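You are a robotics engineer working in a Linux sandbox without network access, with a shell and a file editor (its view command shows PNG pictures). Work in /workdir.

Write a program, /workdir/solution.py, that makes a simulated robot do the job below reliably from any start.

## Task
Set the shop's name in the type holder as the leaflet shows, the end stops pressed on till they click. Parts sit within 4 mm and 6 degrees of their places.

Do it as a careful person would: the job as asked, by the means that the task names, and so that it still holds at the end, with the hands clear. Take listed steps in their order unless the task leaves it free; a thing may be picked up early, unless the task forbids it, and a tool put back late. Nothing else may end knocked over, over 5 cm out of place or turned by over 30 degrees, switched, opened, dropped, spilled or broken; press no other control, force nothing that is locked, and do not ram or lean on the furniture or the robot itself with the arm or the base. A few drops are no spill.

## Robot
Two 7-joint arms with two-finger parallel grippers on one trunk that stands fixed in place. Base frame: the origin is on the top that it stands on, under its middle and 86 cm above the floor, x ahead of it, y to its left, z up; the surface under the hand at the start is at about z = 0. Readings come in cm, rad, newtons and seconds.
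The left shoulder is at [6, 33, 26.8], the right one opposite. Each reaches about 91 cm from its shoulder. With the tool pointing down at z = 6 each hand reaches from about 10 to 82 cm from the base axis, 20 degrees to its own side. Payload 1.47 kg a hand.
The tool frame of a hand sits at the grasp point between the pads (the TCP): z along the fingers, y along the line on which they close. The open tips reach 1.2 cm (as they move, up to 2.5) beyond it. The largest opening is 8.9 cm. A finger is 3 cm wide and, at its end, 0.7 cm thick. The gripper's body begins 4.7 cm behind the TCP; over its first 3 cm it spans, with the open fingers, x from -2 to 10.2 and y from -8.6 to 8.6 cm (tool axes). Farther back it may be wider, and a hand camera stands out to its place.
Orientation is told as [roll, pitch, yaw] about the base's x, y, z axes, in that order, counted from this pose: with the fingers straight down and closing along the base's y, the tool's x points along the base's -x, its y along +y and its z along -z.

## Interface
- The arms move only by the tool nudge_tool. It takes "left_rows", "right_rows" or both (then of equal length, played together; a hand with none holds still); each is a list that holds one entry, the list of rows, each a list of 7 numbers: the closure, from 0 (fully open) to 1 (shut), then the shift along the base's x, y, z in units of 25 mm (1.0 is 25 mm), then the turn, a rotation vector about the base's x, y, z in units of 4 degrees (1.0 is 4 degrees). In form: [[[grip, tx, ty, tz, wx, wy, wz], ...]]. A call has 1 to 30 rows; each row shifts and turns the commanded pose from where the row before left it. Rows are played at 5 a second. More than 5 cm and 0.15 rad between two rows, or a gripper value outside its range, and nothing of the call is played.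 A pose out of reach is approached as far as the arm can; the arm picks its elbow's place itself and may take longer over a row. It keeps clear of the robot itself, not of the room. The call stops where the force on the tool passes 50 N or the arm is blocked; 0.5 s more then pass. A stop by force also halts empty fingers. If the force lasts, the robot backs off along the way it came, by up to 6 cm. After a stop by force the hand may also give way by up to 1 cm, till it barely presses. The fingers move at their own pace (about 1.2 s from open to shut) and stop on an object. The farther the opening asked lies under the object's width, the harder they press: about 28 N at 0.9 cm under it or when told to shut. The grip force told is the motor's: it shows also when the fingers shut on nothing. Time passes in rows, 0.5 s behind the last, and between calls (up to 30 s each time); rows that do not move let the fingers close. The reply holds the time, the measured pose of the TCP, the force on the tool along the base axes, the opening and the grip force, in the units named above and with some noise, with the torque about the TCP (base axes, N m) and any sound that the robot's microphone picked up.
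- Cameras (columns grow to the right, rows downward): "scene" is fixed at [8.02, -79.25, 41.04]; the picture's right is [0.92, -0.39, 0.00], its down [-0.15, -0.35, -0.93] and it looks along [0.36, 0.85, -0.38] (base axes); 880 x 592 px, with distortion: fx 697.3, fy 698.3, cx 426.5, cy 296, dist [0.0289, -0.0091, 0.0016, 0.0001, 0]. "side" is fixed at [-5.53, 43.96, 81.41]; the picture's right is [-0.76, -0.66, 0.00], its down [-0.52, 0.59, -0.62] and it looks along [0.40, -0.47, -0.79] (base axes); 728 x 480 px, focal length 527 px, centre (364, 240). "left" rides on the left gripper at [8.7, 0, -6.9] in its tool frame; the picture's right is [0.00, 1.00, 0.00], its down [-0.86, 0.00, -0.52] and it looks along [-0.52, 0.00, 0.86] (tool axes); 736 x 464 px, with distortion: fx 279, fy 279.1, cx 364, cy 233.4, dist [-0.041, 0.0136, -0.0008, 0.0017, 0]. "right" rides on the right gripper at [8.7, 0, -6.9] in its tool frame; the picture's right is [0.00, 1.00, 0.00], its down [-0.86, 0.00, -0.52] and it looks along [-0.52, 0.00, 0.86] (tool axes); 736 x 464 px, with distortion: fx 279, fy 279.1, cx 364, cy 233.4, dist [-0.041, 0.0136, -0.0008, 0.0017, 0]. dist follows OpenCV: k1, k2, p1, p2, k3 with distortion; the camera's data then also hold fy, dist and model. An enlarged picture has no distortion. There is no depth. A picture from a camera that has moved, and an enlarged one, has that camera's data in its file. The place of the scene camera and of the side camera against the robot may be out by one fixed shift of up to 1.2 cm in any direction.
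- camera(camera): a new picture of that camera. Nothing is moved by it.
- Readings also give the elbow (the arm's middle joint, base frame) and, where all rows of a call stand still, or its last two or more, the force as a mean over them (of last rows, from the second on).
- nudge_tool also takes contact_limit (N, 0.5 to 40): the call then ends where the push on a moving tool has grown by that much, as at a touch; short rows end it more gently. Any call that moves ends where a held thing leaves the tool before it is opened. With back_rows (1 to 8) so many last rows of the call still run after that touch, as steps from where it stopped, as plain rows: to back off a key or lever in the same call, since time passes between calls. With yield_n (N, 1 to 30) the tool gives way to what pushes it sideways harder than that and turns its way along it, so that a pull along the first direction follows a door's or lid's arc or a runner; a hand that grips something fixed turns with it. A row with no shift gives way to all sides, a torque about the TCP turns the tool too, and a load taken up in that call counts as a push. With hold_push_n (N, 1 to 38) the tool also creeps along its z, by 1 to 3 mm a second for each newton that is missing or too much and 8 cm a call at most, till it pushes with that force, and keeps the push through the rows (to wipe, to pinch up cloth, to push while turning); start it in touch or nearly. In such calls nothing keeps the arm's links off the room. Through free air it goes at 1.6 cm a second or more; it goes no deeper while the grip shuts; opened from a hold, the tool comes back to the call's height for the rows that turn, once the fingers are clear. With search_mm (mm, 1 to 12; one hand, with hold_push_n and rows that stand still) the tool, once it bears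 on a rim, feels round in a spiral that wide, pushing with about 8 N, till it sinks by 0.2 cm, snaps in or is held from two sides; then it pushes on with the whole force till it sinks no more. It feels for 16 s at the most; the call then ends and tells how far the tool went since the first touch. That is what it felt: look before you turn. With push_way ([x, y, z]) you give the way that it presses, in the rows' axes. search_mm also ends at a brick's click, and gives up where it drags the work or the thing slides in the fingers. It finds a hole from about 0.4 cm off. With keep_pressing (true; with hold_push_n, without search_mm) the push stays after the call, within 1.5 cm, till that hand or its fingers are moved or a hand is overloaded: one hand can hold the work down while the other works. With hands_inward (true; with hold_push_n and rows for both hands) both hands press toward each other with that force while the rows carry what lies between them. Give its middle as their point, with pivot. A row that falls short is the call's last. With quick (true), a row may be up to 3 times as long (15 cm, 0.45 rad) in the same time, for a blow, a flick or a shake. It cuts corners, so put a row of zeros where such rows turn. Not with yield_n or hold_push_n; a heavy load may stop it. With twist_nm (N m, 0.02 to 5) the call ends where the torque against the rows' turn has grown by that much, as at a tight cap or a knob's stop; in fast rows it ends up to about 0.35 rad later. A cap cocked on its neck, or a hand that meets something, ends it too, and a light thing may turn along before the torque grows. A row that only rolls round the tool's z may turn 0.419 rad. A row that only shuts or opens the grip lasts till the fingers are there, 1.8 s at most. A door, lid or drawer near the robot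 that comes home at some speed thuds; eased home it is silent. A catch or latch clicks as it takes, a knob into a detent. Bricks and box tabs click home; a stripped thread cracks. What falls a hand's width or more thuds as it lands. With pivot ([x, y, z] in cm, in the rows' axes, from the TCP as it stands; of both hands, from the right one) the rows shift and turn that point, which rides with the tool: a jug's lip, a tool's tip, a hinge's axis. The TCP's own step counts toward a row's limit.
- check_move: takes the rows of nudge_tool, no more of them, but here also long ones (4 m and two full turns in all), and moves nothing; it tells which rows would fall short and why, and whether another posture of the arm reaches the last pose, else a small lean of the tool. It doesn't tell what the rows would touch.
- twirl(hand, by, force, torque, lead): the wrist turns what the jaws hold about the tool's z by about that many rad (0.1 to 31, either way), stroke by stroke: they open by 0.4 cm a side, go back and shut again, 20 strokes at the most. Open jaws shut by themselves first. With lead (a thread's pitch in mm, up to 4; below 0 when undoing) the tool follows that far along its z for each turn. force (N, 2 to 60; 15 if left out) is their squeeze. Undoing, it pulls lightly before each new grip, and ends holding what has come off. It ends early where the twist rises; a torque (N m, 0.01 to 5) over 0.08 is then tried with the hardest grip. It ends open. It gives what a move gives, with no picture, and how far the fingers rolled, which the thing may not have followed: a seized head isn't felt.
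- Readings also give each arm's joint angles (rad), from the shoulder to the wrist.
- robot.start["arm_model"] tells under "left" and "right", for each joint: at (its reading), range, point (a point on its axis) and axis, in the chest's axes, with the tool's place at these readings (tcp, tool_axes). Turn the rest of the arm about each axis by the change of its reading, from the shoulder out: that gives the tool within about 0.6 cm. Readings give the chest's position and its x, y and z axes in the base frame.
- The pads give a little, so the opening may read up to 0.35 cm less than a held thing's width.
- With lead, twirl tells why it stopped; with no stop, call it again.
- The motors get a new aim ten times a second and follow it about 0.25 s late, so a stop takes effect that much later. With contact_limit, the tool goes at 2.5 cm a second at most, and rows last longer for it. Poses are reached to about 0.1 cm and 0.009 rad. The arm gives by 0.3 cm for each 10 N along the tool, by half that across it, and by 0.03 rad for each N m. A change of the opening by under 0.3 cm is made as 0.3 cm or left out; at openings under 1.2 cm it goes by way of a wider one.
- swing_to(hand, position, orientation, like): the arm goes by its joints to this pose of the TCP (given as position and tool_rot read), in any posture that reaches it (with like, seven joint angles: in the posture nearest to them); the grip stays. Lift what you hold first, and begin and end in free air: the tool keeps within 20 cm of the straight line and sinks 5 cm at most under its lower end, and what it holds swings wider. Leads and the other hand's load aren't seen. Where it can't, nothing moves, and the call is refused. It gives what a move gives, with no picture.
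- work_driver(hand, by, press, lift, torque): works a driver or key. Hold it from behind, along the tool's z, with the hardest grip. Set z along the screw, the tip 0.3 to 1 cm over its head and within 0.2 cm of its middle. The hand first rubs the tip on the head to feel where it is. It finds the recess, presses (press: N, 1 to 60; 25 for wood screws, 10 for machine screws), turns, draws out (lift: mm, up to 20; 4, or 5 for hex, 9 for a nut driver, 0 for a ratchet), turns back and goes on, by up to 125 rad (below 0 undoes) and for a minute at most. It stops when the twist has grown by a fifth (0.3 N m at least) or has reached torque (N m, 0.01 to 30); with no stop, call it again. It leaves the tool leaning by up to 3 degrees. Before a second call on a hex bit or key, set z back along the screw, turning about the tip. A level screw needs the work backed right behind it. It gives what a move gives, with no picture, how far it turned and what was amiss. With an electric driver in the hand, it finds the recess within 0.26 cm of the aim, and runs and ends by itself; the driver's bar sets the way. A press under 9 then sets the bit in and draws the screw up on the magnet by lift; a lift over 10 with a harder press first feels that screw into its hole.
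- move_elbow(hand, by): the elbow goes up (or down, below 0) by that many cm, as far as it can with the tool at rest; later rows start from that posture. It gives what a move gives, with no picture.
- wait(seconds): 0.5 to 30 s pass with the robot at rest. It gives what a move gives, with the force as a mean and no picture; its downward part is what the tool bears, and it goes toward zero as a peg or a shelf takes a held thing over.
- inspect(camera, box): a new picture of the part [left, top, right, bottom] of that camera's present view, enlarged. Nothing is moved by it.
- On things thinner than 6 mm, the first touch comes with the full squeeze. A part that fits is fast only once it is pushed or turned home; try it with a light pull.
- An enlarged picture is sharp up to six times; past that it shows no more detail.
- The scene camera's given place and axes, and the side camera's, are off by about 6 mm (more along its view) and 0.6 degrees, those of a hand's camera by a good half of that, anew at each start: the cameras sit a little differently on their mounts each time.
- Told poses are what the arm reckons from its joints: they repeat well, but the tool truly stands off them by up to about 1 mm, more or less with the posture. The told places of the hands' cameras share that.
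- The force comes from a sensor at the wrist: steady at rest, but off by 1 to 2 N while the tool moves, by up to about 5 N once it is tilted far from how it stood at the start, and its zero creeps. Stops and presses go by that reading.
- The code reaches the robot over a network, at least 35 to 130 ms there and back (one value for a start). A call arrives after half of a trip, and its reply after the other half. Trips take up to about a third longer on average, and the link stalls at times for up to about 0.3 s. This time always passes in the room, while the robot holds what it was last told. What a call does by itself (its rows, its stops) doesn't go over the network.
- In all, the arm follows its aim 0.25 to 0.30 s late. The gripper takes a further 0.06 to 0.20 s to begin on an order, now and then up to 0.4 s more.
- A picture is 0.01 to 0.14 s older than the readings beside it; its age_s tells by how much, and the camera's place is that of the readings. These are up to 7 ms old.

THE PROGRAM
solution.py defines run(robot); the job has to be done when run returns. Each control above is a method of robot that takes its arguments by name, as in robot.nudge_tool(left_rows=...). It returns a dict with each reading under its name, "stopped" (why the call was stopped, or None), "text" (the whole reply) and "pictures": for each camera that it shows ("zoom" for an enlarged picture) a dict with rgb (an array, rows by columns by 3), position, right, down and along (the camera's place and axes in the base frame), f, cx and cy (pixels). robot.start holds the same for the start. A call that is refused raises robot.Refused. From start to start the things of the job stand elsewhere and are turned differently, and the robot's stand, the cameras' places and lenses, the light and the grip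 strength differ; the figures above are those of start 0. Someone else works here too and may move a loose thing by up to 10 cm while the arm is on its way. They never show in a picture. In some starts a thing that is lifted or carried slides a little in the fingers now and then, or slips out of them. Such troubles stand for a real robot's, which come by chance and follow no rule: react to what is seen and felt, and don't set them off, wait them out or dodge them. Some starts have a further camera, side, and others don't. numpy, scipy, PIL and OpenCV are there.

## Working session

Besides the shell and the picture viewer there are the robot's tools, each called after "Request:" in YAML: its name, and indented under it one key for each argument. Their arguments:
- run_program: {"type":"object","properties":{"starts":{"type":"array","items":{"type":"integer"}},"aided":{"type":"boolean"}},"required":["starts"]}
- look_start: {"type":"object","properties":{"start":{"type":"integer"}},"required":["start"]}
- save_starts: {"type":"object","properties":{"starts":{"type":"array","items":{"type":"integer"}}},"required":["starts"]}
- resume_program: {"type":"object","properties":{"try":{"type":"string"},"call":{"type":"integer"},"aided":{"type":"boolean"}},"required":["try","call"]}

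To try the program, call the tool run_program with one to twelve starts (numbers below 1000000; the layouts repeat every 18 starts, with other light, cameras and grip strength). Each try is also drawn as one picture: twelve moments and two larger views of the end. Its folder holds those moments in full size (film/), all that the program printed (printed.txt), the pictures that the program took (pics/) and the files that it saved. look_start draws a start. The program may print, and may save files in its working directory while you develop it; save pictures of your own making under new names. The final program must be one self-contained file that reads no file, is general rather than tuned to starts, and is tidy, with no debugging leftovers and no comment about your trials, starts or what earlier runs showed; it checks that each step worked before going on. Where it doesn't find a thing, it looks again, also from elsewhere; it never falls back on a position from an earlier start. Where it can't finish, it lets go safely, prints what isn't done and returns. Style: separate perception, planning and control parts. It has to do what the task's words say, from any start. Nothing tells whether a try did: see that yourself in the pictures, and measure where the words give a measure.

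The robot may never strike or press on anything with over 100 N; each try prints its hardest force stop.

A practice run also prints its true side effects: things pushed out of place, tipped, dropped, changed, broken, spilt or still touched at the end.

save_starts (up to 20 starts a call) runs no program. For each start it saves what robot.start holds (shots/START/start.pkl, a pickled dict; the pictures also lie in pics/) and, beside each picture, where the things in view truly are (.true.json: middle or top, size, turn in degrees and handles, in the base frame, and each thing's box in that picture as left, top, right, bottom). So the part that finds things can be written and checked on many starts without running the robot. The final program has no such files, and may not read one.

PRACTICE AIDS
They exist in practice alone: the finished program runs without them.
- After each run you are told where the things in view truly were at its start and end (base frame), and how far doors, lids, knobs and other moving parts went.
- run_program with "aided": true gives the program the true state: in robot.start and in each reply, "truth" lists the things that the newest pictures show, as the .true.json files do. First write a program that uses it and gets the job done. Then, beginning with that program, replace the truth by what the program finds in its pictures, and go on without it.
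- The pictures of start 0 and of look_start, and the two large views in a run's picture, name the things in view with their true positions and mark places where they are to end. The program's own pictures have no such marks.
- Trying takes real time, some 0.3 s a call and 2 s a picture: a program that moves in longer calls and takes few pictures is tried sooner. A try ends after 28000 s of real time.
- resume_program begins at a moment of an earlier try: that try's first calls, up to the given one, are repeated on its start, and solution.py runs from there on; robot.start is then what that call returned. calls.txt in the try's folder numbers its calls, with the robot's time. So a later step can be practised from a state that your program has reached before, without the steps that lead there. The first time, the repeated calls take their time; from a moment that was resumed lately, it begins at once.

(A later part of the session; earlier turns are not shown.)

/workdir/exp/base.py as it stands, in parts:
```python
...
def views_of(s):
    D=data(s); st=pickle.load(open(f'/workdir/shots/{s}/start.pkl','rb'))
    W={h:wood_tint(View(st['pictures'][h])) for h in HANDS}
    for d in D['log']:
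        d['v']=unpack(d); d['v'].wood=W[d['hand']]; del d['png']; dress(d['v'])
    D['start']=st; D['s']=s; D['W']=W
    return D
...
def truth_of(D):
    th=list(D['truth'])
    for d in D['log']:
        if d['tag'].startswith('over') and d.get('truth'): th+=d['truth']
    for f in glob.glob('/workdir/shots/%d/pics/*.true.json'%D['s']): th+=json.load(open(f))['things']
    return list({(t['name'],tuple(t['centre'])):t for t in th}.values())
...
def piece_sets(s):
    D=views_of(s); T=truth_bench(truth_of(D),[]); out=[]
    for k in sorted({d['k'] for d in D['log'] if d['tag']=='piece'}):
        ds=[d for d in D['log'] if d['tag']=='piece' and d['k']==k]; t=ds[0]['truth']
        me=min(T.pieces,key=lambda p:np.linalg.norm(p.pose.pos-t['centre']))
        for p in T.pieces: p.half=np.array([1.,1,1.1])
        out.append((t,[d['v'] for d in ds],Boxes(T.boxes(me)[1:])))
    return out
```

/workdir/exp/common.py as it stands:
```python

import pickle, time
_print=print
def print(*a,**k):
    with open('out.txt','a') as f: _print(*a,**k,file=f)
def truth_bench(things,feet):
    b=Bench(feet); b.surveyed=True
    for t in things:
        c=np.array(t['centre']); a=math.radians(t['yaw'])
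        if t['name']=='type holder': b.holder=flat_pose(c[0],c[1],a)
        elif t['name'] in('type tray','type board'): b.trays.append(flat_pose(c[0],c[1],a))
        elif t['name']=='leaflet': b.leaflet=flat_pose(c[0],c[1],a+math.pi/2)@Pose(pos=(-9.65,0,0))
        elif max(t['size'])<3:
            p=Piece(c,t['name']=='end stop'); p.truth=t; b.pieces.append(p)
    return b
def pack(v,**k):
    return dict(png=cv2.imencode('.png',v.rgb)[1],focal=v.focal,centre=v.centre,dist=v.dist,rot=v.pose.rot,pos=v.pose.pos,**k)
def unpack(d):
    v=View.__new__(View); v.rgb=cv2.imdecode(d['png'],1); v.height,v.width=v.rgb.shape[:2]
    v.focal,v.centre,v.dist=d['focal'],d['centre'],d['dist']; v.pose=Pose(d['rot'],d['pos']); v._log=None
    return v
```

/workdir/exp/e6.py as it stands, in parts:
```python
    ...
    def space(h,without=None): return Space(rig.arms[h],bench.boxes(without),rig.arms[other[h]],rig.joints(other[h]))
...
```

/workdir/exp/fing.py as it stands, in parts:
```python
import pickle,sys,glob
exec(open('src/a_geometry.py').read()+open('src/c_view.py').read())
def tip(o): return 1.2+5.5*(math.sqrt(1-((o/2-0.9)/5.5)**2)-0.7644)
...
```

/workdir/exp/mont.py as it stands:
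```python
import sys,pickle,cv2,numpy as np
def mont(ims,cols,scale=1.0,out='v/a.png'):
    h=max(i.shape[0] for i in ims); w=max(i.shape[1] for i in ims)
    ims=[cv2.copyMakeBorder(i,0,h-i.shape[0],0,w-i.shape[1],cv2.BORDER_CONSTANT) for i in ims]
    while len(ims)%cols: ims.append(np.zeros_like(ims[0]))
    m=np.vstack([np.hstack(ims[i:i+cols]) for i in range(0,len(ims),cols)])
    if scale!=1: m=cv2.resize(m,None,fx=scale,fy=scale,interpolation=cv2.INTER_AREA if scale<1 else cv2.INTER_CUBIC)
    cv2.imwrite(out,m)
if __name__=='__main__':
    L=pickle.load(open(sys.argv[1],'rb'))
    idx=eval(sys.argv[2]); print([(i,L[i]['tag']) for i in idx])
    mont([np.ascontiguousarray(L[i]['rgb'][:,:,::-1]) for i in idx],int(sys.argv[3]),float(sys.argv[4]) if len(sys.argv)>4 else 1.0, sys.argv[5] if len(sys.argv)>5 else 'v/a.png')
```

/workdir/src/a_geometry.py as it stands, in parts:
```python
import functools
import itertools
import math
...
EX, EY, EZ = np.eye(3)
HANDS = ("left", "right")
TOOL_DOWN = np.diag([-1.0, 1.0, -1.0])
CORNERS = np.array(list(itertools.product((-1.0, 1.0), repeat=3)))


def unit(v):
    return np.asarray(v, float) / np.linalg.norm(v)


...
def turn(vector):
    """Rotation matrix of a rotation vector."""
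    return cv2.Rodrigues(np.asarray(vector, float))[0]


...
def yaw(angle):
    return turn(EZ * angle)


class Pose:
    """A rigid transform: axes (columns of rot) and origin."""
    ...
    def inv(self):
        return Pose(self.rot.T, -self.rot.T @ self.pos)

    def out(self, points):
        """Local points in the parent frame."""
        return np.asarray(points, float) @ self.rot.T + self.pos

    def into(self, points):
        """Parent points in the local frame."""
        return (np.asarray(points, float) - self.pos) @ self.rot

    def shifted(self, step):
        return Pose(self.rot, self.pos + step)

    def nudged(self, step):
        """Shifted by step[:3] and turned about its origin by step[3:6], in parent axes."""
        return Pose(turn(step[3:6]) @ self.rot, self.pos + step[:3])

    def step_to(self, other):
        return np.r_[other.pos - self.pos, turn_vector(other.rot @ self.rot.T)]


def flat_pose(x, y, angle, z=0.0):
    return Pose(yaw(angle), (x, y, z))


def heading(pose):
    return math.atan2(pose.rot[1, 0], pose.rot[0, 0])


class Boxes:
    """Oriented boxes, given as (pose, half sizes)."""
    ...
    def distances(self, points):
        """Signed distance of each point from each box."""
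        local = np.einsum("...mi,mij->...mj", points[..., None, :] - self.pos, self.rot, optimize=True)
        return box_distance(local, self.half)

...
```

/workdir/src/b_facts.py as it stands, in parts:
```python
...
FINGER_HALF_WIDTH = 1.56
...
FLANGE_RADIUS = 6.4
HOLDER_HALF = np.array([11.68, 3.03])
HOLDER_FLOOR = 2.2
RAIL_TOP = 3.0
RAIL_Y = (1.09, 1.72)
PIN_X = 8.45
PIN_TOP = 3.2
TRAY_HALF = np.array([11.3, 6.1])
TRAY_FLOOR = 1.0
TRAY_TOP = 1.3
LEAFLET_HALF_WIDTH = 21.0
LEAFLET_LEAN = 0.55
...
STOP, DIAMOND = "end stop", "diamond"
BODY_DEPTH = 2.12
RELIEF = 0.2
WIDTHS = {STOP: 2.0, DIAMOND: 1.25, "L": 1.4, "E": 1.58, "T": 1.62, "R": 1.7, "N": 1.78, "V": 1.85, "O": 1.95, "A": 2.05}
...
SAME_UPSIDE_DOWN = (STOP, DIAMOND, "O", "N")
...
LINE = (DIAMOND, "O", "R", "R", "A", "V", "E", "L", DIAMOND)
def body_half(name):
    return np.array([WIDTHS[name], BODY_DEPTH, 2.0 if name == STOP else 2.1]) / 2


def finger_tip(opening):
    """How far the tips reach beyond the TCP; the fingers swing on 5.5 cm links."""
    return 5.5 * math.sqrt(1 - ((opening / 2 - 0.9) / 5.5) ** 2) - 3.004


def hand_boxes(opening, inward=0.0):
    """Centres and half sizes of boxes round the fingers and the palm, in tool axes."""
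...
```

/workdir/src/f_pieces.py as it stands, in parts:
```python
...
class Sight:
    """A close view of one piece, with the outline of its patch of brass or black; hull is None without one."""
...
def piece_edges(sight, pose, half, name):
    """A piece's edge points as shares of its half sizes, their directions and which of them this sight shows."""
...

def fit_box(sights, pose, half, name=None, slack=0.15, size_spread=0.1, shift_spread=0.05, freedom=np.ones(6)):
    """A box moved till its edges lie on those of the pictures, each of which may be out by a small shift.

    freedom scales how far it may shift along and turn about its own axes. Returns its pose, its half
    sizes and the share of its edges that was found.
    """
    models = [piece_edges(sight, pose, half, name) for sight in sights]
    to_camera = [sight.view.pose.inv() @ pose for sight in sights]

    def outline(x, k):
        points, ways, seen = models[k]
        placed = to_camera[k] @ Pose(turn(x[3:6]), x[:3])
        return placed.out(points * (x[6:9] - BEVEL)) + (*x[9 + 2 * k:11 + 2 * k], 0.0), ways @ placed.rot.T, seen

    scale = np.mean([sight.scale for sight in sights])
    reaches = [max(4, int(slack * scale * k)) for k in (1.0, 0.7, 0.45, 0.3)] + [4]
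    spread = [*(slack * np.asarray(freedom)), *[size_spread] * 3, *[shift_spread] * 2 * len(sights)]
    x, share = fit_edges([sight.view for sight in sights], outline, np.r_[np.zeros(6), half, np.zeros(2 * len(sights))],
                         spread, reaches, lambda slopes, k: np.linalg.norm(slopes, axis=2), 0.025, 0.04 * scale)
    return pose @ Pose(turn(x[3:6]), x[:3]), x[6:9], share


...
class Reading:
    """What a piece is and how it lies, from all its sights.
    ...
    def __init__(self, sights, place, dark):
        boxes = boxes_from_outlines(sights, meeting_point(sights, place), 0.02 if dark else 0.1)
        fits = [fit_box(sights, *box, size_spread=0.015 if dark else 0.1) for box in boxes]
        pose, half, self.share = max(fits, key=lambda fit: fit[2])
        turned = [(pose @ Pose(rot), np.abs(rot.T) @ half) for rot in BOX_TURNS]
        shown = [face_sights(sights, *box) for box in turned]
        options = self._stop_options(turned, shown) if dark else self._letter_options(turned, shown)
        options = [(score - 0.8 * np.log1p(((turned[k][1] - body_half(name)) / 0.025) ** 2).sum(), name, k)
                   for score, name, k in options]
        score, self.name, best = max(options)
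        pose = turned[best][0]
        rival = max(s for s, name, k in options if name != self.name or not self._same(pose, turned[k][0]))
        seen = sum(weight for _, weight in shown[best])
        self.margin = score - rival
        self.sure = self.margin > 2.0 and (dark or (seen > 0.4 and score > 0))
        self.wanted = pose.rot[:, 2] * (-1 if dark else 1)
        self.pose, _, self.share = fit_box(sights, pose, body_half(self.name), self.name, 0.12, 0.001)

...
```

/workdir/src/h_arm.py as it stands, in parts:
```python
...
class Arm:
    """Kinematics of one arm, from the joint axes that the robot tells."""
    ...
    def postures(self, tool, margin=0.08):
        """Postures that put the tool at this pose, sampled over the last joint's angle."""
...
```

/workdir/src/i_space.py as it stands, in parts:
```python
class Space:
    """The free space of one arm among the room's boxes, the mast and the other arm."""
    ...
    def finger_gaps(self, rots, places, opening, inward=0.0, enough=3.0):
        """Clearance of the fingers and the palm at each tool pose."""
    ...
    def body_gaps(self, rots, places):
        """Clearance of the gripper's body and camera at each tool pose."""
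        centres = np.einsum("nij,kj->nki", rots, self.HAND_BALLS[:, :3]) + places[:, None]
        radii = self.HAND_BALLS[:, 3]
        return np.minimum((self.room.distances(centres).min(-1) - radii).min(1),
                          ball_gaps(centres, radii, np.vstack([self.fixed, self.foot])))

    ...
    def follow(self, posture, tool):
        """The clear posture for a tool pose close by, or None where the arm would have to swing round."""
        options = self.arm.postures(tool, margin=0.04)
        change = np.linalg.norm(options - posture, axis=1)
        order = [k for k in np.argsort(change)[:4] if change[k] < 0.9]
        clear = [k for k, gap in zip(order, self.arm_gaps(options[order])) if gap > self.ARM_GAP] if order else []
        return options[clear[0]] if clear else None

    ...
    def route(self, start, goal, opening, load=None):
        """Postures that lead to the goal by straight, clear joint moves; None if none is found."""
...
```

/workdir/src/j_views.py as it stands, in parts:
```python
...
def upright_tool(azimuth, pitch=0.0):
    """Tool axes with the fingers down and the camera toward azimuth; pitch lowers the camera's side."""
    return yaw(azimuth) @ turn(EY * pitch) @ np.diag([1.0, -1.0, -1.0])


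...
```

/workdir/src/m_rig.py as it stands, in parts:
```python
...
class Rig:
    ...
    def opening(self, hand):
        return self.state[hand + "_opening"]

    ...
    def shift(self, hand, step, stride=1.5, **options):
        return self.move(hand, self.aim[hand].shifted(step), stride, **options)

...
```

View /workdir/start0/pics/000_side.png

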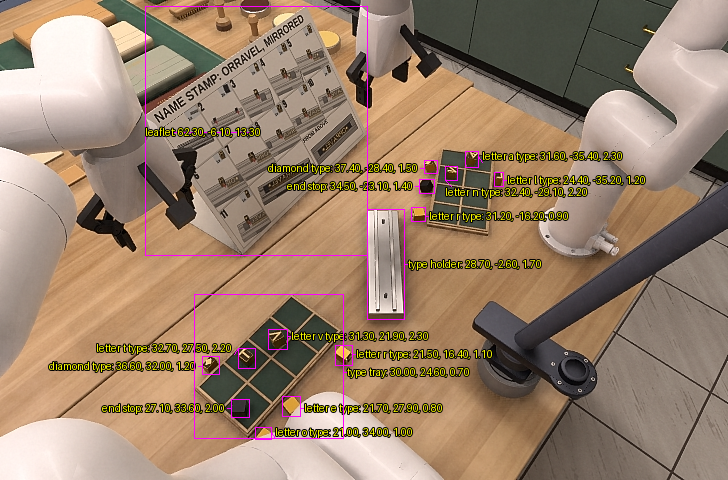

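View /workdir/start0/pics/000_scene.png

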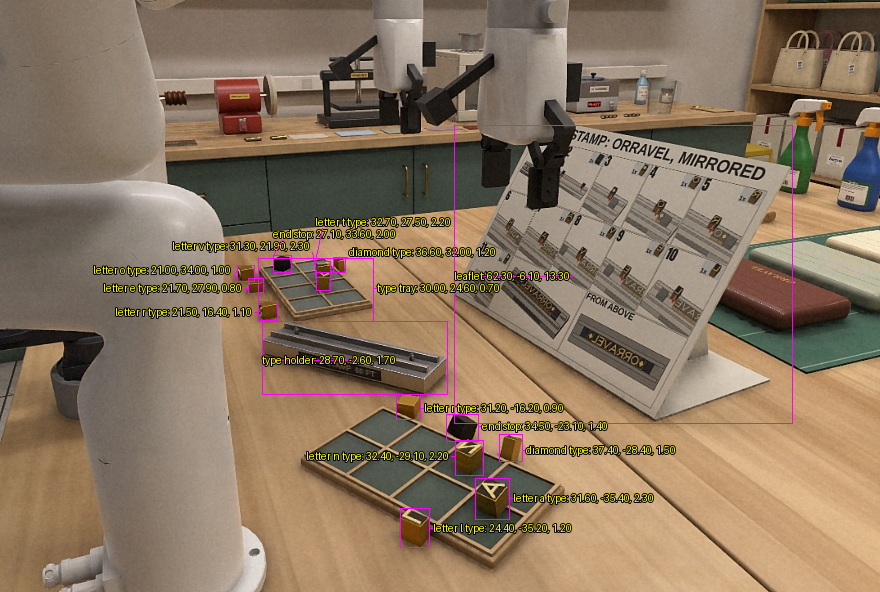

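```bash
cd /workdir && python3 - <<'E'
import re
def sub(f,a,b):
    s=open(f).read(); assert s.count(a)==1,(f,a,s.count(a)); open(f,'w').write(s.replace(a,b))
sub('src/a_geometry.py','import functools\n','import dataclasses\nimport functools\n')
sub('src/a_geometry.py','HANDS = ("left", "right")\n','HANDS = ("left", "right")\nOTHER = {"left": "right", "right": "left"}\nSIDE = {"left": 1, "right": -1}\n')
sub('src/f_pieces.py','''def fit_box(sights, pose, half, name=None, slack=0.15, size_spread=0.1, shift_spread=0.05, freedom=np.ones(6)):
    """A box moved till its edges lie on those of the pictures, each of which may be out by a small shift.

    freedom scales how far it may shift along and turn about its own axes. Returns its pose, its half
    sizes and the share of its edges that was found.
    """
    models = [piece_edges(sight, pose, half, name) for sight in sights]
    to_camera = [sight.view.pose.inv() @ pose for sight in sights]

    def outline(x, k):
        points, ways, seen = models[k]
        placed = to_camera[k] @ Pose(turn(x[3:6]), x[:3])
''','''def fit_box(sights, pose, half, name=None, slack=0.15, size_spread=0.001, shift_spread=0.05, freedom=np.ones(6),
            axes=np.eye(3)):
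    """A box moved till its edges lie on those of the pictures, each of which may be out by a small shift.

    freedom scales how far it may shift along and turn about the given axes. Returns its pose, its half
    sizes and the share of its edges that was found.
    """
    models = [piece_edges(sight, pose, half, name) for sight in sights]
    to_camera = [sight.view.pose.inv() for sight in sights]

    def moved(x):
        return pose.nudged(np.r_[axes @ x[:3], axes @ x[3:6]])

    def outline(x, k):
        points, ways, seen = models[k]
        placed = to_camera[k] @ moved(x)
''')
sub('src/f_pieces.py','    return pose @ Pose(turn(x[3:6]), x[:3]), x[6:9], share','    return moved(x), x[6:9], share')
sub('src/f_pieces.py','self.name, 0.12, 0.001)','self.name, 0.12)')
E
cat > src/g_bench.py <<'E'


# --------------------------------------------------------------------------
# What has been found on the bench
# --------------------------------------------------------------------------

@dataclasses.dataclass(eq=False)
class Slot:
    """A place in the holder: the piece that it takes and that piece's middle along the channel."""

    name: str
    x: float

    def pose(self, holder):
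        return holder @ Pose(pos=(self.x, 0.0, HOLDER_FLOOR + body_half(self.name)[2]))


def leaflet_slots():
    """The places in the order of the leaflet's steps; the line is set tight against the first stop."""
    slots, edge = [Slot(STOP, PIN_X), Slot(STOP, -PIN_X)], PIN_X - WIDTHS[STOP] / 2
    for name in LINE:
        slots.append(Slot(name, edge - WIDTHS[name] / 2))
        edge -= WIDTHS[name]
    return slots


class Piece:
    """A piece of type or an end stop. Until it has been read, it has no name and a generous box."""

    def __init__(self, spot, dark):
        self.dark = dark
        self.name = None
        self.pose = Pose(pos=spot)
        self.sure = False
        self.slot = None
        self.moves = 0
        self.failed_picks = []

    @property
    def half(self):
        return np.full(3, 1.4) if self.name is None else body_half(self.name)

    @property
    def face_up(self):
        return self.pose.rot[2, 2] > 0.75

    def box(self):
        if self.name in (None, STOP) or self.slot is not None:
            return self.pose, self.half
        return self.pose @ Pose(pos=EZ * RELIEF / 2), self.half + EZ * RELIEF / 2


def rest_height(name, rot):
    """The height of a piece's middle over the level on which it rests with these axes."""
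    corners = CORNERS * body_half(name) + np.outer(CORNERS[:, 2] > 0, EZ) * (0 if name == STOP else RELIEF)
    return -(corners @ rot[2]).min()


def levelled(rot):
    """These axes, turned the shortest way till one of them stands upright."""
    axis = np.abs(rot[2]).argmax()
    up = rot[:, axis] * np.sign(rot[2, axis])
    sine = np.cross(up, EZ)
    return turn(sine / np.sinc(math.acos(min(up[2], 1.0)) / math.pi)) @ rot


class Bench:
    def __init__(self, feet):
        self.feet = feet
        self.leaflet = None
        self.holder = None
        self.trays = []
        self.pieces = []
        self.bare_spots = np.zeros((0, 2))
        self.slots = leaflet_slots()
        self.surveyed = False

    def fixtures(self):
        """Boxes (pose, half sizes) of all that is not a piece, the bench top first."""
        boxes = [(Pose(pos=(30, 0, -50)), (150, 150, 50)), (Pose(pos=(90, 0, 0)), (26, 100, 24))]
        for foot in self.feet:
            boxes += [(flat_pose(*foot[:2], k * math.pi / 4), (FLANGE_RADIUS, 2.65, 1.2)) for k in range(4)]
        if self.leaflet is not None:
            face = self.leaflet @ Pose(turn(EY * LEAFLET_LEAN))
            boxes.append((face @ Pose(pos=(5.0, 0, 15.0)), (6.0, LEAFLET_HALF_WIDTH + 2.0, 17.0)))
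        boxes += [(flat_pose(*tray.pos[:2], heading(tray)), (*(TRAY_HALF + 0.1), TRAY_TOP)) for tray in self.trays]
        if self.holder is not None:
            boxes.append((self.holder, (*(HOLDER_HALF + 0.1), HOLDER_FLOOR)))
            for side in (-1, 1):
                boxes.append((self.holder @ Pose(pos=(0, side * np.mean(RAIL_Y), 0)),
                              (HOLDER_HALF[0], np.ptp(RAIL_Y) / 2, RAIL_TOP)))
                boxes.append((self.holder @ Pose(pos=(side * PIN_X, 0, 0)), (0.3, 0.3, PIN_TOP)))
        if not self.surveyed:
            boxes.append((Pose(pos=(30, 0, 0)), (30, 60, 4.5)))
        return boxes

    def boxes(self, without=None):
        return self.fixtures() + [piece.box() for piece in self.pieces if piece is not without]

    def loose(self):
        return [piece for piece in self.pieces if piece.slot is None]

    def open_slots(self):
        return [slot for slot in self.slots if all(piece.slot is not slot for piece in self.pieces)]

    def room_after(self, slot):
        """How much of the channel is free beyond a slot, on the side away from the first stop."""
        ends = [piece.slot.x + piece.half[0] for piece in self.pieces if piece.slot and piece.slot.x < slot.x]
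        return slot.x - WIDTHS[slot.name] / 2 - max(ends, default=-HOLDER_HALF[0])

    def level(self, point):
        """The height of the floor under a point."""
        if self.holder is not None and np.all(np.abs(self.holder.into(point)[:2]) < HOLDER_HALF):
            return HOLDER_FLOOR
        return TRAY_FLOOR if any(np.all(np.abs(tray.into(point)[:2]) < TRAY_HALF) for tray in self.trays) else 0.0

    def settled(self, name, pose):
        """A measured pose; where it lies flat, exactly so and on the level that bears it."""
        if np.abs(pose.rot[2]).max() < math.cos(0.05):
            return pose
        rot, floor = levelled(pose.rot), self.level(pose.pos)
        bottom = pose.pos[2] - rest_height(name, rot)
        level = min((floor, TRAY_TOP, RAIL_TOP), key=lambda z: abs(z - bottom) + 0.15 * (z != floor))
        return Pose(rot, pose.pos + EZ * (level - bottom) * (abs(level - bottom) < 0.4))
E
cat > src/k_moves.py <<'E'


# --------------------------------------------------------------------------
# Planning: grasps and moves
# --------------------------------------------------------------------------

HOVER = 5.5
MOST_DROP = 0.45
RELEASE_ROOM = 0.6


@dataclasses.dataclass
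class Grasp:
    """A way to hold a piece: the tool's pose in the piece's frame, the axis that it closes along, its first opening."""

    pose: Pose
    axis: int
    opening: float
    cost: float


@dataclasses.dataclass
class Move:
    """One carry of a piece, to a slot or, without one, to a bare spot; the postures hover over both ends."""

    hand: str
    piece: Piece
    grasp: Grasp
    target: Pose
    slot: Slot
    pick_posture: np.ndarray
    put_posture: np.ndarray


def grip_width(name, axis):
    return 2 * body_half(name)[axis] + (RELIEF if axis == 2 and name != STOP else 0.0)


def way_out(tool):
    """The steepest way up that stays between the fingers."""
    return unit(EZ - tool.rot[:, 1] * tool.rot[2, 1])


def hand_gaps(space, pose, rots, places, opening, inward):
    """Clearance of the whole hand at tool poses that are given in the frame of a piece at this pose."""
    rots, places = pose.rot @ rots, pose.out(places)
    return np.minimum(space.finger_gaps(rots, places, opening, inward, 0.6), space.body_gaps(rots, places) - 0.5)


def shortfall(gaps, wanted, least):
    """A cost that grows as gaps shrink under what is wanted, and bars those under the least."""
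    return 3 * np.maximum(wanted - gaps, 0) + 20 * np.maximum(least + 0.1 - gaps, 0) + 20 * (gaps < least)


class GraspSearch:
    """Finds, for each way in which the fingers can point, where they best sit on a piece.

    ends are the poses that the piece takes, each with a function that rates tool poses in its frame.
    """

    FACE = np.array(list(itertools.product(np.linspace(-0.95, 0.95, 20), repeat=2)))
    STEPS = np.array(list(itertools.product((0, -1, 1), repeat=2)), float)
    GRID = np.array(list(itertools.product(np.linspace(-1.5, 1.5, 7), np.linspace(-0.8, 0.8, 5))))

    def __init__(self, name, axis, ends):
        self.name, self.axis, self.ends = name, axis, ends
        closing, *plane = np.roll(np.eye(3), -axis, axis=0)
        self.face = self.FACE @ (plane * body_half(name))
        self.face_area = 4 * np.prod(plane @ body_half(name))
        self.middle = closing * (grip_width(name, axis) / 2 - body_half(name)[axis])
        ways = [math.cos(angle) * plane[0] + math.sin(angle) * plane[1] for angle in np.arange(48) * math.pi / 24]
        rots = np.array([np.column_stack([np.cross(y, z), y, z]) for z in ways for y in (closing, -closing)])
        self.rots = rots[np.all([rots[:, :, 2] @ pose.rot[2] < -0.33 for pose, _ in ends], axis=0)]

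    def _places(self, rots, seats):
        """Seats tell how far beside and beyond the piece's middle the fingertips are."""
        tip = finger_tip(grip_width(self.name, self.axis))
        return self.middle + rots[:, :, 0] * seats[:, :1] + rots[:, :, 2] * (seats[:, 1:] - tip)

    def _costs(self, seats):
        rots, flat = np.repeat(self.rots, seats.shape[1], 0), seats.reshape(-1, 2)
        beside = FINGER_HALF_WIDTH - 0.15 - np.abs(rots[:, :, 0] @ self.face.T - flat[:, :1])
        behind = flat[:, 1:] - 0.1 - rots[:, :, 2] @ self.face.T
        area = self.face_area * np.clip(np.minimum(beside, behind) / 0.1 + 0.5, 0, 1).mean(1)
        costs = 2.4 * np.maximum(1 / (area + 0.01) - 0.4, 0) + 20 * (area < 0.4) + 0.15 * np.abs(flat[:, 0])
        hopeful = area > 0.25
        for _, rate in self.ends:
            costs[hopeful] += rate(rots[hopeful], self._places(rots, flat)[hopeful])
        return (costs + 100 * ~hopeful).reshape(seats.shape[:2])

    def grasps(self, opening):
        if not len(self.rots):
            return []
        seats, rows = np.zeros((len(self.rots), 2)), np.arange(len(self.rots))
        for steps in (self.GRID, 0.25 * self.STEPS, 0.12 * self.STEPS, 0.06 * self.STEPS, 0.04 * self.STEPS):
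            costs = self._costs(seats[:, None] + steps)
            seats = seats + steps[costs.argmin(1)]
        return [Grasp(Pose(rot, place), self.axis, opening, cost)
                for rot, place, cost in zip(self.rots, self._places(self.rots, seats), costs.min(1)[rows]) if cost < 20]


class Planner:
    """Plans the moves of one piece for one hand, with the other hand at rest."""

    def __init__(self, hand, space, near, bench, piece):
        self.hand, self.space, self.near, self.bench, self.piece = hand, space, near, bench, piece

    def insertion(self, slot):
        """The best move straight into a slot, and by how much it is worse than one from a free place."""
        name, target = self.piece.name, slot.pose(self.bench.holder)
        end = (target, functools.partial(self._rate_slot, target))
        ideal = min((grasp.cost for grasp in GraspSearch(name, 1, [end]).grasps(0.0)), default=0.0)
        options = []
        for flip in (0.0, math.pi) if name in SAME_UPSIDE_DOWN else (0.0,):
            turned = target @ Pose(yaw(flip))
            end = (turned, functools.partial(self._rate_slot, turned))
            options += [(grasp, turned) for grasp in self._grasps(self.piece.pose, end, (1,))]
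        best = (None, math.inf)
        for grasp, turned in sorted(options, key=lambda option: option[0].cost):
            if grasp.cost - ideal > best[1]:
                break
            pick = self.hover_posture(self.piece.pose @ grasp.pose, self.near)
            put = pick and self.hover_posture(turned @ grasp.pose, pick[0])
            if put and (excess := grasp.cost - ideal + 0.15 * (pick[1] + put[1])) < best[1]:
                best = (Move(self.hand, self.piece, grasp, turned, slot, pick[0], put[0]), excess)
        return best

    def staging(self, pose, turns_left):
        """A move to a bare spot that stands the piece up, or from which so many more moves will."""
        upright = [np.eye(3)]
        others = [turn(way * math.pi / 2) for way in (EX, -EX, EY, -EY)] + [turn(EX * math.pi)]
        for rot in sorted(others, key=lambda rot: -rot[2] @ pose.rot[2]) if turns_left else upright:
            rest = Pose(rot, EZ * rest_height(self.piece.name, rot))
            for grasp in self._grasps(pose, (rest, functools.partial(self._rate_bare, rest)), range(3))[:14]:
                pick = self.hover_posture(pose @ grasp.pose, self.near)
                for target, put in itertools.islice(self.puts(rest, grasp.pose, pick[0]), 3) if pick else ():
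                    if not turns_left or self.staging(target, turns_left - 1):
                        return Move(self.hand, self.piece, grasp, target, None, pick[0], put)
        return None

    def puts(self, rest, grasp, near):
        """Poses on bare spots at which this grasp can set the piece down, each with its hover posture."""
        tool, start = rest @ grasp, self.space.arm.tool(near)
        options = []
        for spot, cost in self._bare_spots(start.pos):
            for angle in np.arange(12) * math.pi / 6:
                frame = flat_pose(*spot, angle)
                options.append((cost + 0.6 * np.linalg.norm(start.step_to(frame @ tool)[3:]), frame))
        frames = [frame for _, frame in sorted(options, key=lambda option: option[0])]
        if not frames:
            return
        rots, places = np.array([f.rot @ tool.rot for f in frames]), np.array([f.out(tool.pos) for f in frames])
        raised = hand_gaps(self.space, Pose(pos=EZ * 0.5), rots, places, 5.5, 1.6)
        found = []
        for frame in itertools.islice(itertools.compress(frames, raised > 0.45), 40):
            if put := self.hover_posture(frame @ tool, near):
                found.append((put[1], len(found), frame @ rest, put[0]))
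                if len(found) == 6:
                    break
        yield from ((target, posture) for _, _, target, posture in sorted(found))

    def hover_posture(self, tool, near):
        """A posture over this tool pose from which the arm can go straight down to it, with its cost."""
        lift = way_out(tool) * HOVER
        for posture, cost in self.space.postures(tool, near, 3):
            halfway = self.space.follow(posture, tool.shifted(lift / 2))
            hover = None if halfway is None else self.space.follow(halfway, tool.shifted(lift))
            if hover is not None:
                return hover, cost
        return None

    def _bare_spots(self, start):
        """A few spots on the bench top with room all round, each with a cost."""
        spots = self.bench.bare_spots
        room = Boxes(self.bench.boxes(self.piece)[1:]).distances(np.c_[spots, np.ones(len(spots))]).min(1)
        reach = np.linalg.norm(spots - self.space.arm.shoulder[:2], axis=1)
        costs = (0.8 * np.maximum(8 - room, 0) + 0.2 * np.maximum(np.abs(reach - 36) - 9, 0)
                 + 0.3 * np.maximum(20 - spots[:, 0], 0) + 0.05 * np.linalg.norm(spots - start[:2], axis=1))
        chosen = []
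        for k in np.argsort(costs):
            if len(chosen) < 6 and room[k] > 3.5 and all(np.linalg.norm(spots[k] - spot) > 6 for spot, _ in chosen):
                chosen.append((spots[k], costs[k]))
        return chosen

    def _grasps(self, pose, end, axes):
        """Grasps that are clear both where the piece lies and at the other end, best first."""
        grasps = []
        for axis in axes:
            if max(abs(pose.rot[2, axis]), abs(end[0].rot[2, axis])) > 0.75:
                continue
            for room, penalty in ((1.2, 0.0), (0.65, 1.0)):
                width = grip_width(self.piece.name, axis)
                rate = functools.partial(self._rate_pick, pose, width, room)
                found = GraspSearch(self.piece.name, axis, [(pose, rate), end]).grasps(width + room)
                for grasp in found:
                    grasp.cost += penalty + 1.5 * (axis == 2)
                grasps += found
                if any(grasp.cost < 2.0 for grasp in found):
                    break
        return sorted(grasps, key=lambda grasp: grasp.cost)

    def _rate_pick(self, pose, width, room, rots, places):
        gaps = hand_gaps(self.space, pose, rots, places, width + room, room / 2)
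        costs = shortfall(gaps, 0.5, 0.1) + np.arccos(np.clip(-rots[:, :, 2] @ pose.rot[2], -1, 1)) ** 2
        for failed in self.piece.failed_picks:
            alike = np.abs(np.einsum("ij,nij->nj", failed.rot, pose.rot @ rots)).min(1) > 0.95
            costs += 3.0 * alike * np.maximum(1 - np.linalg.norm(pose.out(places) - failed.pos, axis=1), 0)
        return costs

    def _rate_slot(self, target, rots, places):
        def gaps(drop):
            return hand_gaps(self.space, target.shifted(EZ * drop), rots, places, BODY_DEPTH + RELEASE_ROOM, 0.5)

        lean = np.arccos(np.clip(-rots[:, 2, 2], -1, 1))
        seated = shortfall(gaps(0.0), 0.25, 0.05)
        if self.piece.name == STOP:
            return seated + 12 * lean ** 2 + 2 * np.abs(places[:, 0])
        return np.minimum(seated, shortfall(gaps(MOST_DROP), 0.25, 0.05) + 1.5) + 3 * lean ** 2

    def _rate_bare(self, rest, rots, places):
        centres, halves = hand_boxes(3.0)
        corners = (centres[:, None] + halves[:, None] * CORNERS).reshape(-1, 3)
        ups, heights = np.einsum("j,njk->nk", rest.rot[2], rots), rest.out(places)[:, 2]
        balls = Space.HAND_BALLS
        gaps = heights + np.minimum((ups @ corners.T).min(1), (ups @ balls[:, :3].T - balls[:, 3]).min(1) - 0.5)
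        return shortfall(gaps, 0.5, 0.15) + np.arccos(np.clip(-ups[:, 2], -1, 1)) ** 2
E
cat > exp/t_plan.py <<'E'
exec(open('exp/base.py').read())
import os
def make_bench(s):
    fn=f'/workdir/v/bench{s}.pkl'
    if os.path.exists(fn): return pickle.load(open(fn,'rb'))
    D=views_of(s); st=D['start']
    arms={h:Arm(st['arm_model'][h],np.array(st['chest position'])) for h in HANDS}
    b=truth_bench(truth_of(D),[arms[h].shoulder for h in HANDS]); b.pieces=[]
    for t,V,bl in piece_sets(s):
        c=np.array(t['centre']); dark=t['name']=='end stop'
        S=[x for x in (Sight(v,c,dark,bl) for v in V) if x.hull is not None]
        r=Reading(S,c,dark); p=Piece(c,dark); p.name=r.name; p.pose=b.settled(r.name,r.pose); p.sure=True; b.pieces.append(p)
    b.bare_spots=np.array([(x,y) for x in range(12,50,2) for y in range(-54,55,2)],float)
    pickle.dump((b,arms),open(fn,'wb')); return b,arms
def simulate(b,arms,verbose=True):
    rest={}
    for h in HANDS:
        rest[h]=Space(arms[h],b.boxes(),arms[OTHER[h]],np.zeros(7)).postures(Pose(upright_tool(math.pi),(33,52*SIDE[h],24)),np.array([1.2,-.3,-.6,2.2,-.2,1.2,0]))[0][0]
    def planners(p): return [Planner(h,Space(arms[h],b.boxes(p),arms[OTHER[h]],rest[OTHER[h]]),rest[h],b,p) for h in sorted(HANDS,key=lambda h:-SIDE[h]*p.pose.pos[1])]
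    n=0; fails=0
    while b.open_slots():
        slot=b.open_slots()[0]; t0=time.time()
        p=max((p for p in b.loose() if p.name==slot.name),key=lambda p:(p.moves,p.pose.rot[2,2])); P=planners(p)
        m,ex=None,9
        if p.face_up:
            for pl in P:
                m2,e2=pl.insertion(slot)
                if e2<ex: m,ex=m2,e2
                if ex<2.5: break
        if m is None or (ex>3.5 and p.moves<2):
            m=next((m2 for k in range(3) for pl in P if (m2:=pl.staging(p.pose,k))),m)
        if m is None or p.moves>4:
            print('   FAIL',p.name,p.pose.pos,p.pose.rot[2]); fails+=1; p.slot=slot; p.pose=slot.pose(b.holder); continue
        a,c=p.pose@m.grasp.pose,m.target@m.grasp.pose
        sp=P[0].space if P[0].hand==m.hand else P[1].space
        r=sp.route(m.pick_posture,m.put_posture,2.1,(m.grasp.pose.inv(),p.half))
        if verbose or r is None: print('  %-8s %-5s up%s -> %s ax%d op%.1f cost %.1f ex %.1f tilt %2.0f/%2.0f camup %.1f/%.1f legs %s  %.1fs'%(p.name,m.hand,p.pose.rot[2].round(1),'slot' if m.slot else (m.target.pos.round(0),m.target.rot[2].round(0)),m.grasp.axis,m.grasp.opening,m.grasp.cost,ex,np.degrees(np.arccos(-a.rot[2,2])),np.degrees(np.arccos(min(1,-c.rot[2,2]))),a.rot[2,0],c.rot[2,0],r and len(r),time.time()-t0),m.target.into(c.out(EZ*2.49)).round(2) if m.slot else '')
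        p.pose=m.target; p.slot=m.slot; p.moves+=1; n+=1
    return n,fails
if __name__=='__main__':
  for s in eval(sys.argv[1]):
    b,arms=make_bench(s); t0=time.time(); print(s,simulate(b,arms,len(sys.argv)>2),round(time.time()-t0))
E
python3 exp/t_plan.py [0,2] v
```

```text
Traceback (most recent call last):
  File "/workdir/exp/t_plan.py", line 42, in <module>
    b,arms=make_bench(s); t0=time.time(); print(s,simulate(b,arms,len(sys.argv)>2),round(time.time()-t0))
           ~~~~~~~~~~^^^
  File "/workdir/exp/t_plan.py", line 9, in make_bench
    for t,V,bl in piece_sets(s):
                  ~~~~~~~~~~^^^
  File "<string>", line 46, in piece_sets
AttributeError: property 'half' of 'Piece' object has no setter
```

```bash
cd /workdir && python3 - <<'E'
s=open('exp/base.py').read()
s=s.replace("        for p in T.pieces: p.half=np.array([1.,1,1.1])\n","        for p in T.pieces: p.name=STOP\n")
open('exp/base.py','w').write(s)
E
python3 exp/t_plan.py [0,2] v
```

```text
  end stop left  up[-0.  0.  1.] -> slot ax1 op3.3 cost 0.4 ex 1.1 tilt  0/ 0 camup -0.0/-0.0 legs 1  1.8s [0.   0.   0.02]
  end stop right up[-0.4  0.   0.9] -> slot ax1 op3.3 cost 0.6 ex 0.6 tilt 26/ 0 camup -0.4/0.0 legs 1  1.3s [0.   0.   0.02]
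  diamond  left  up[-0. -0.  1.] -> slot ax1 op3.3 cost 3.4 ex 2.1 tilt  0/ 0 camup -0.0/-0.0 legs 1  3.7s [-1.31 -0.   -0.06]
  O        left  up[ 1. -0.  0.] -> (array([38., 44.,  1.]), array([1., 0., 0.])) ax1 op3.3 cost 0.0 ex 9.0 tilt  0/ 0 camup 0.0/0.0 legs 2  1.7s 
  O        left  up[1. 0. 0.] -> (array([36., 46.,  1.]), array([0., 0., 1.])) ax1 op3.3 cost 3.5 ex 9.0 tilt 68/22 camup 0.9/-0.4 legs 1  0.3s 
  O        left  up[0. 0. 1.] -> slot ax1 op3.3 cost 0.8 ex 0.4 tilt  0/ 0 camup 0.0/0.0 legs 1  2.5s [-0.85 -0.   -0.02]
  R        right up[-1. -0.  0.] -> (array([ 42., -18.,   1.]), array([0., 0., 1.])) ax1 op3.3 cost 4.4 ex 9.0 tilt 23/68 camup -0.4/0.9 legs 1  0.4s 
  R        right up[0. 0. 1.] -> slot ax1 op3.3 cost 1.1 ex 0.4 tilt  0/ 0 camup -0.0/-0.0 legs 1  1.5s [-0.9   0.   -0.06]
  R        left  up[-0. -0. -1.] -> (array([44., 38.,  1.]), array([-1.,  0.,  0.])) ax1 op2.8 cost 6.6 ex 9.0 tilt 23/68 camup -0.4/0.9 legs 2  3.3s 
  R        left  up[-1.  0.  0.] -> (array([44., 40.,  1.]), array([0., 0., 1.])) ax1 op3.3 cost 4.3 ex 9.0 tilt 68/23 camup 0.9/-0.4 legs 1  0.3s 
  R        left  up[0. 0. 1.] -> slot ax1 op3.3 cost 1.1 ex 0.4 tilt  0/ 0 camup 0.0/0.0 legs 1  1.4s [-0.9   0.   -0.06]
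  A        right up[0.2 0.  1. ] -> slot ax1 op3.3 cost 0.7 ex 0.9 tilt 11/ 0 camup -0.2/-0.0 legs 1  1.7s [-0.79 -0.   -0.02]
  V        left  up[-0.1 -0.   1. ] -> slot ax1 op3.3 cost 0.9 ex 0.5 tilt  9/ 0 camup -0.1/0.0 legs 1  1.5s [-0.86  0.   -0.06]
  E        left  up[ 1. -0. -0.] -> (array([44., 30.,  1.]), array([1., 0., 0.])) ax1 op3.3 cost 0.7 ex 9.0 tilt  0/ 0 camup 0.0/0.0 legs 2  1.5s 
  E        left  up[1. 0. 0.] -> (array([44., 30.,  1.]), array([0., 0., 1.])) ax1 op3.3 cost 5.0 ex 9.0 tilt 22/68 camup -0.4/0.9 legs 1  0.4s 
  E        left  up[0. 0. 1.] -> slot ax1 op3.3 cost 1.3 ex 0.3 tilt  0/ 0 camup 0.0/0.0 legs 1  1.4s [-0.96 -0.   -0.06]
  L        right up[ 0. -0.  1.] -> slot ax1 op3.3 cost 5.2 ex 3.0 tilt 22/22 camup 0.4/0.4 legs 2  5.8s [-1.27  0.    0.76]
  diamond  right up[-0.  -0.5  0.9] -> slot ax1 op3.3 cost 6.4 ex 0.8 tilt 39/30 camup 0.4/0.5 legs 1  4.8s [0.93 0.   0.93]
0 (18, 0) 35
  end stop right up[-0. -0.  1.] -> slot ax1 op3.3 cost 1.1 ex 2.3 tilt  8/ 8 camup 0.1/0.1 legs 2  2.2s [-0.35 -0.    0.24]
  end stop left  up[ 1.  0. -0.] -> (array([34., 18.,  1.]), array([0., 0., 1.])) ax1 op3.3 cost 3.7 ex 9.0 tilt 23/68 camup -0.4/0.9 legs 1  0.4s 
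  end stop left  up[0. 0. 1.] -> slot ax1 op3.3 cost 0.4 ex 0.4 tilt  0/ 0 camup -0.0/-0.0 legs 1  1.7s [0.   0.   0.02]
  diamond  left  up[ 0. -0.  1.] -> slot ax1 op3.3 cost 2.9 ex 2.8 tilt 15/15 camup 0.3/0.3 legs 3  9.5s [1.35 0.   0.3 ]
  O        left  up[-0. -1. -0.] -> (array([34., 34.,  1.]), array([0., 0., 1.])) ax0 op3.1 cost 3.1 ex 9.0 tilt 22/68 camup -0.4/0.9 legs 2  0.5s 
  O        left  up[0. 0. 1.] -> slot ax1 op3.3 cost 0.8 ex 0.5 tilt  0/ 0 camup -0.0/-0.0 legs 1  2.8s [-0.85 -0.   -0.02]
  R        left  up[0. 0. 1.] -> slot ax1 op3.3 cost 1.1 ex 1.6 tilt  0/ 0 camup 0.0/0.0 legs 2  1.9s [-0.9   0.   -0.06]
  R        right up[0.2 0.1 1. ] -> slot ax1 op3.3 cost 1.5 ex 2.2 tilt  8/ 8 camup -0.1/0.1 legs 3  1.7s [-1.11 -0.    0.19]
  A        right up[0. 1. 0.] -> (array([ 36., -30.,   1.]), array([0., 0., 1.])) ax0 op3.2 cost 3.1 ex 9.0 tilt 22/68 camup -0.4/0.9 legs 2  0.5s 
  A        right up[0. 0. 1.] -> slot ax1 op3.3 cost 0.7 ex 0.4 tilt  0/ 0 camup 0.0/0.0 legs 1  1.8s [-0.79  0.   -0.02]
  V        left  up[-0. -0.  1.] -> slot ax1 op3.3 cost 3.7 ex 3.3 tilt 23/23 camup 0.4/0.4 legs 1  5.9s [0.22 0.   0.46]
  E        left  up[ 0. -0.  1.] -> slot ax1 op3.3 cost 1.3 ex 0.8 tilt  0/ 0 camup 0.0/0.0 legs 1  1.7s [-0.96 -0.   -0.06]
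  L        right up[-1. -0.  0.] -> (array([ 30., -50.,   1.]), array([-1.,  0.,  0.])) ax1 op3.3 cost 4.3 ex 9.0 tilt 38/38 camup 0.6/0.6 legs 1  2.6s 
  L        right up[-1.  0.  0.] -> (array([ 28., -52.,   1.]), array([0., 0., 1.])) ax1 op3.3 cost 5.3 ex 9.0 tilt 68/23 camup 0.9/-0.4 legs 1  0.4s 
  L        right up[0. 0. 1.] -> slot ax1 op3.3 cost 3.9 ex 1.0 tilt 22/22 camup -0.4/-0.4 legs 2  2.8s [-1.28 -0.    0.33]
  diamond  right up[-0. -0.  1.] -> slot ax1 op3.3 cost 6.9 ex 1.3 tilt 23/22 camup -0.4/-0.4 legs 1  4.8s [-1.16 -0.    0.81]
2 (16, 0) 41
```

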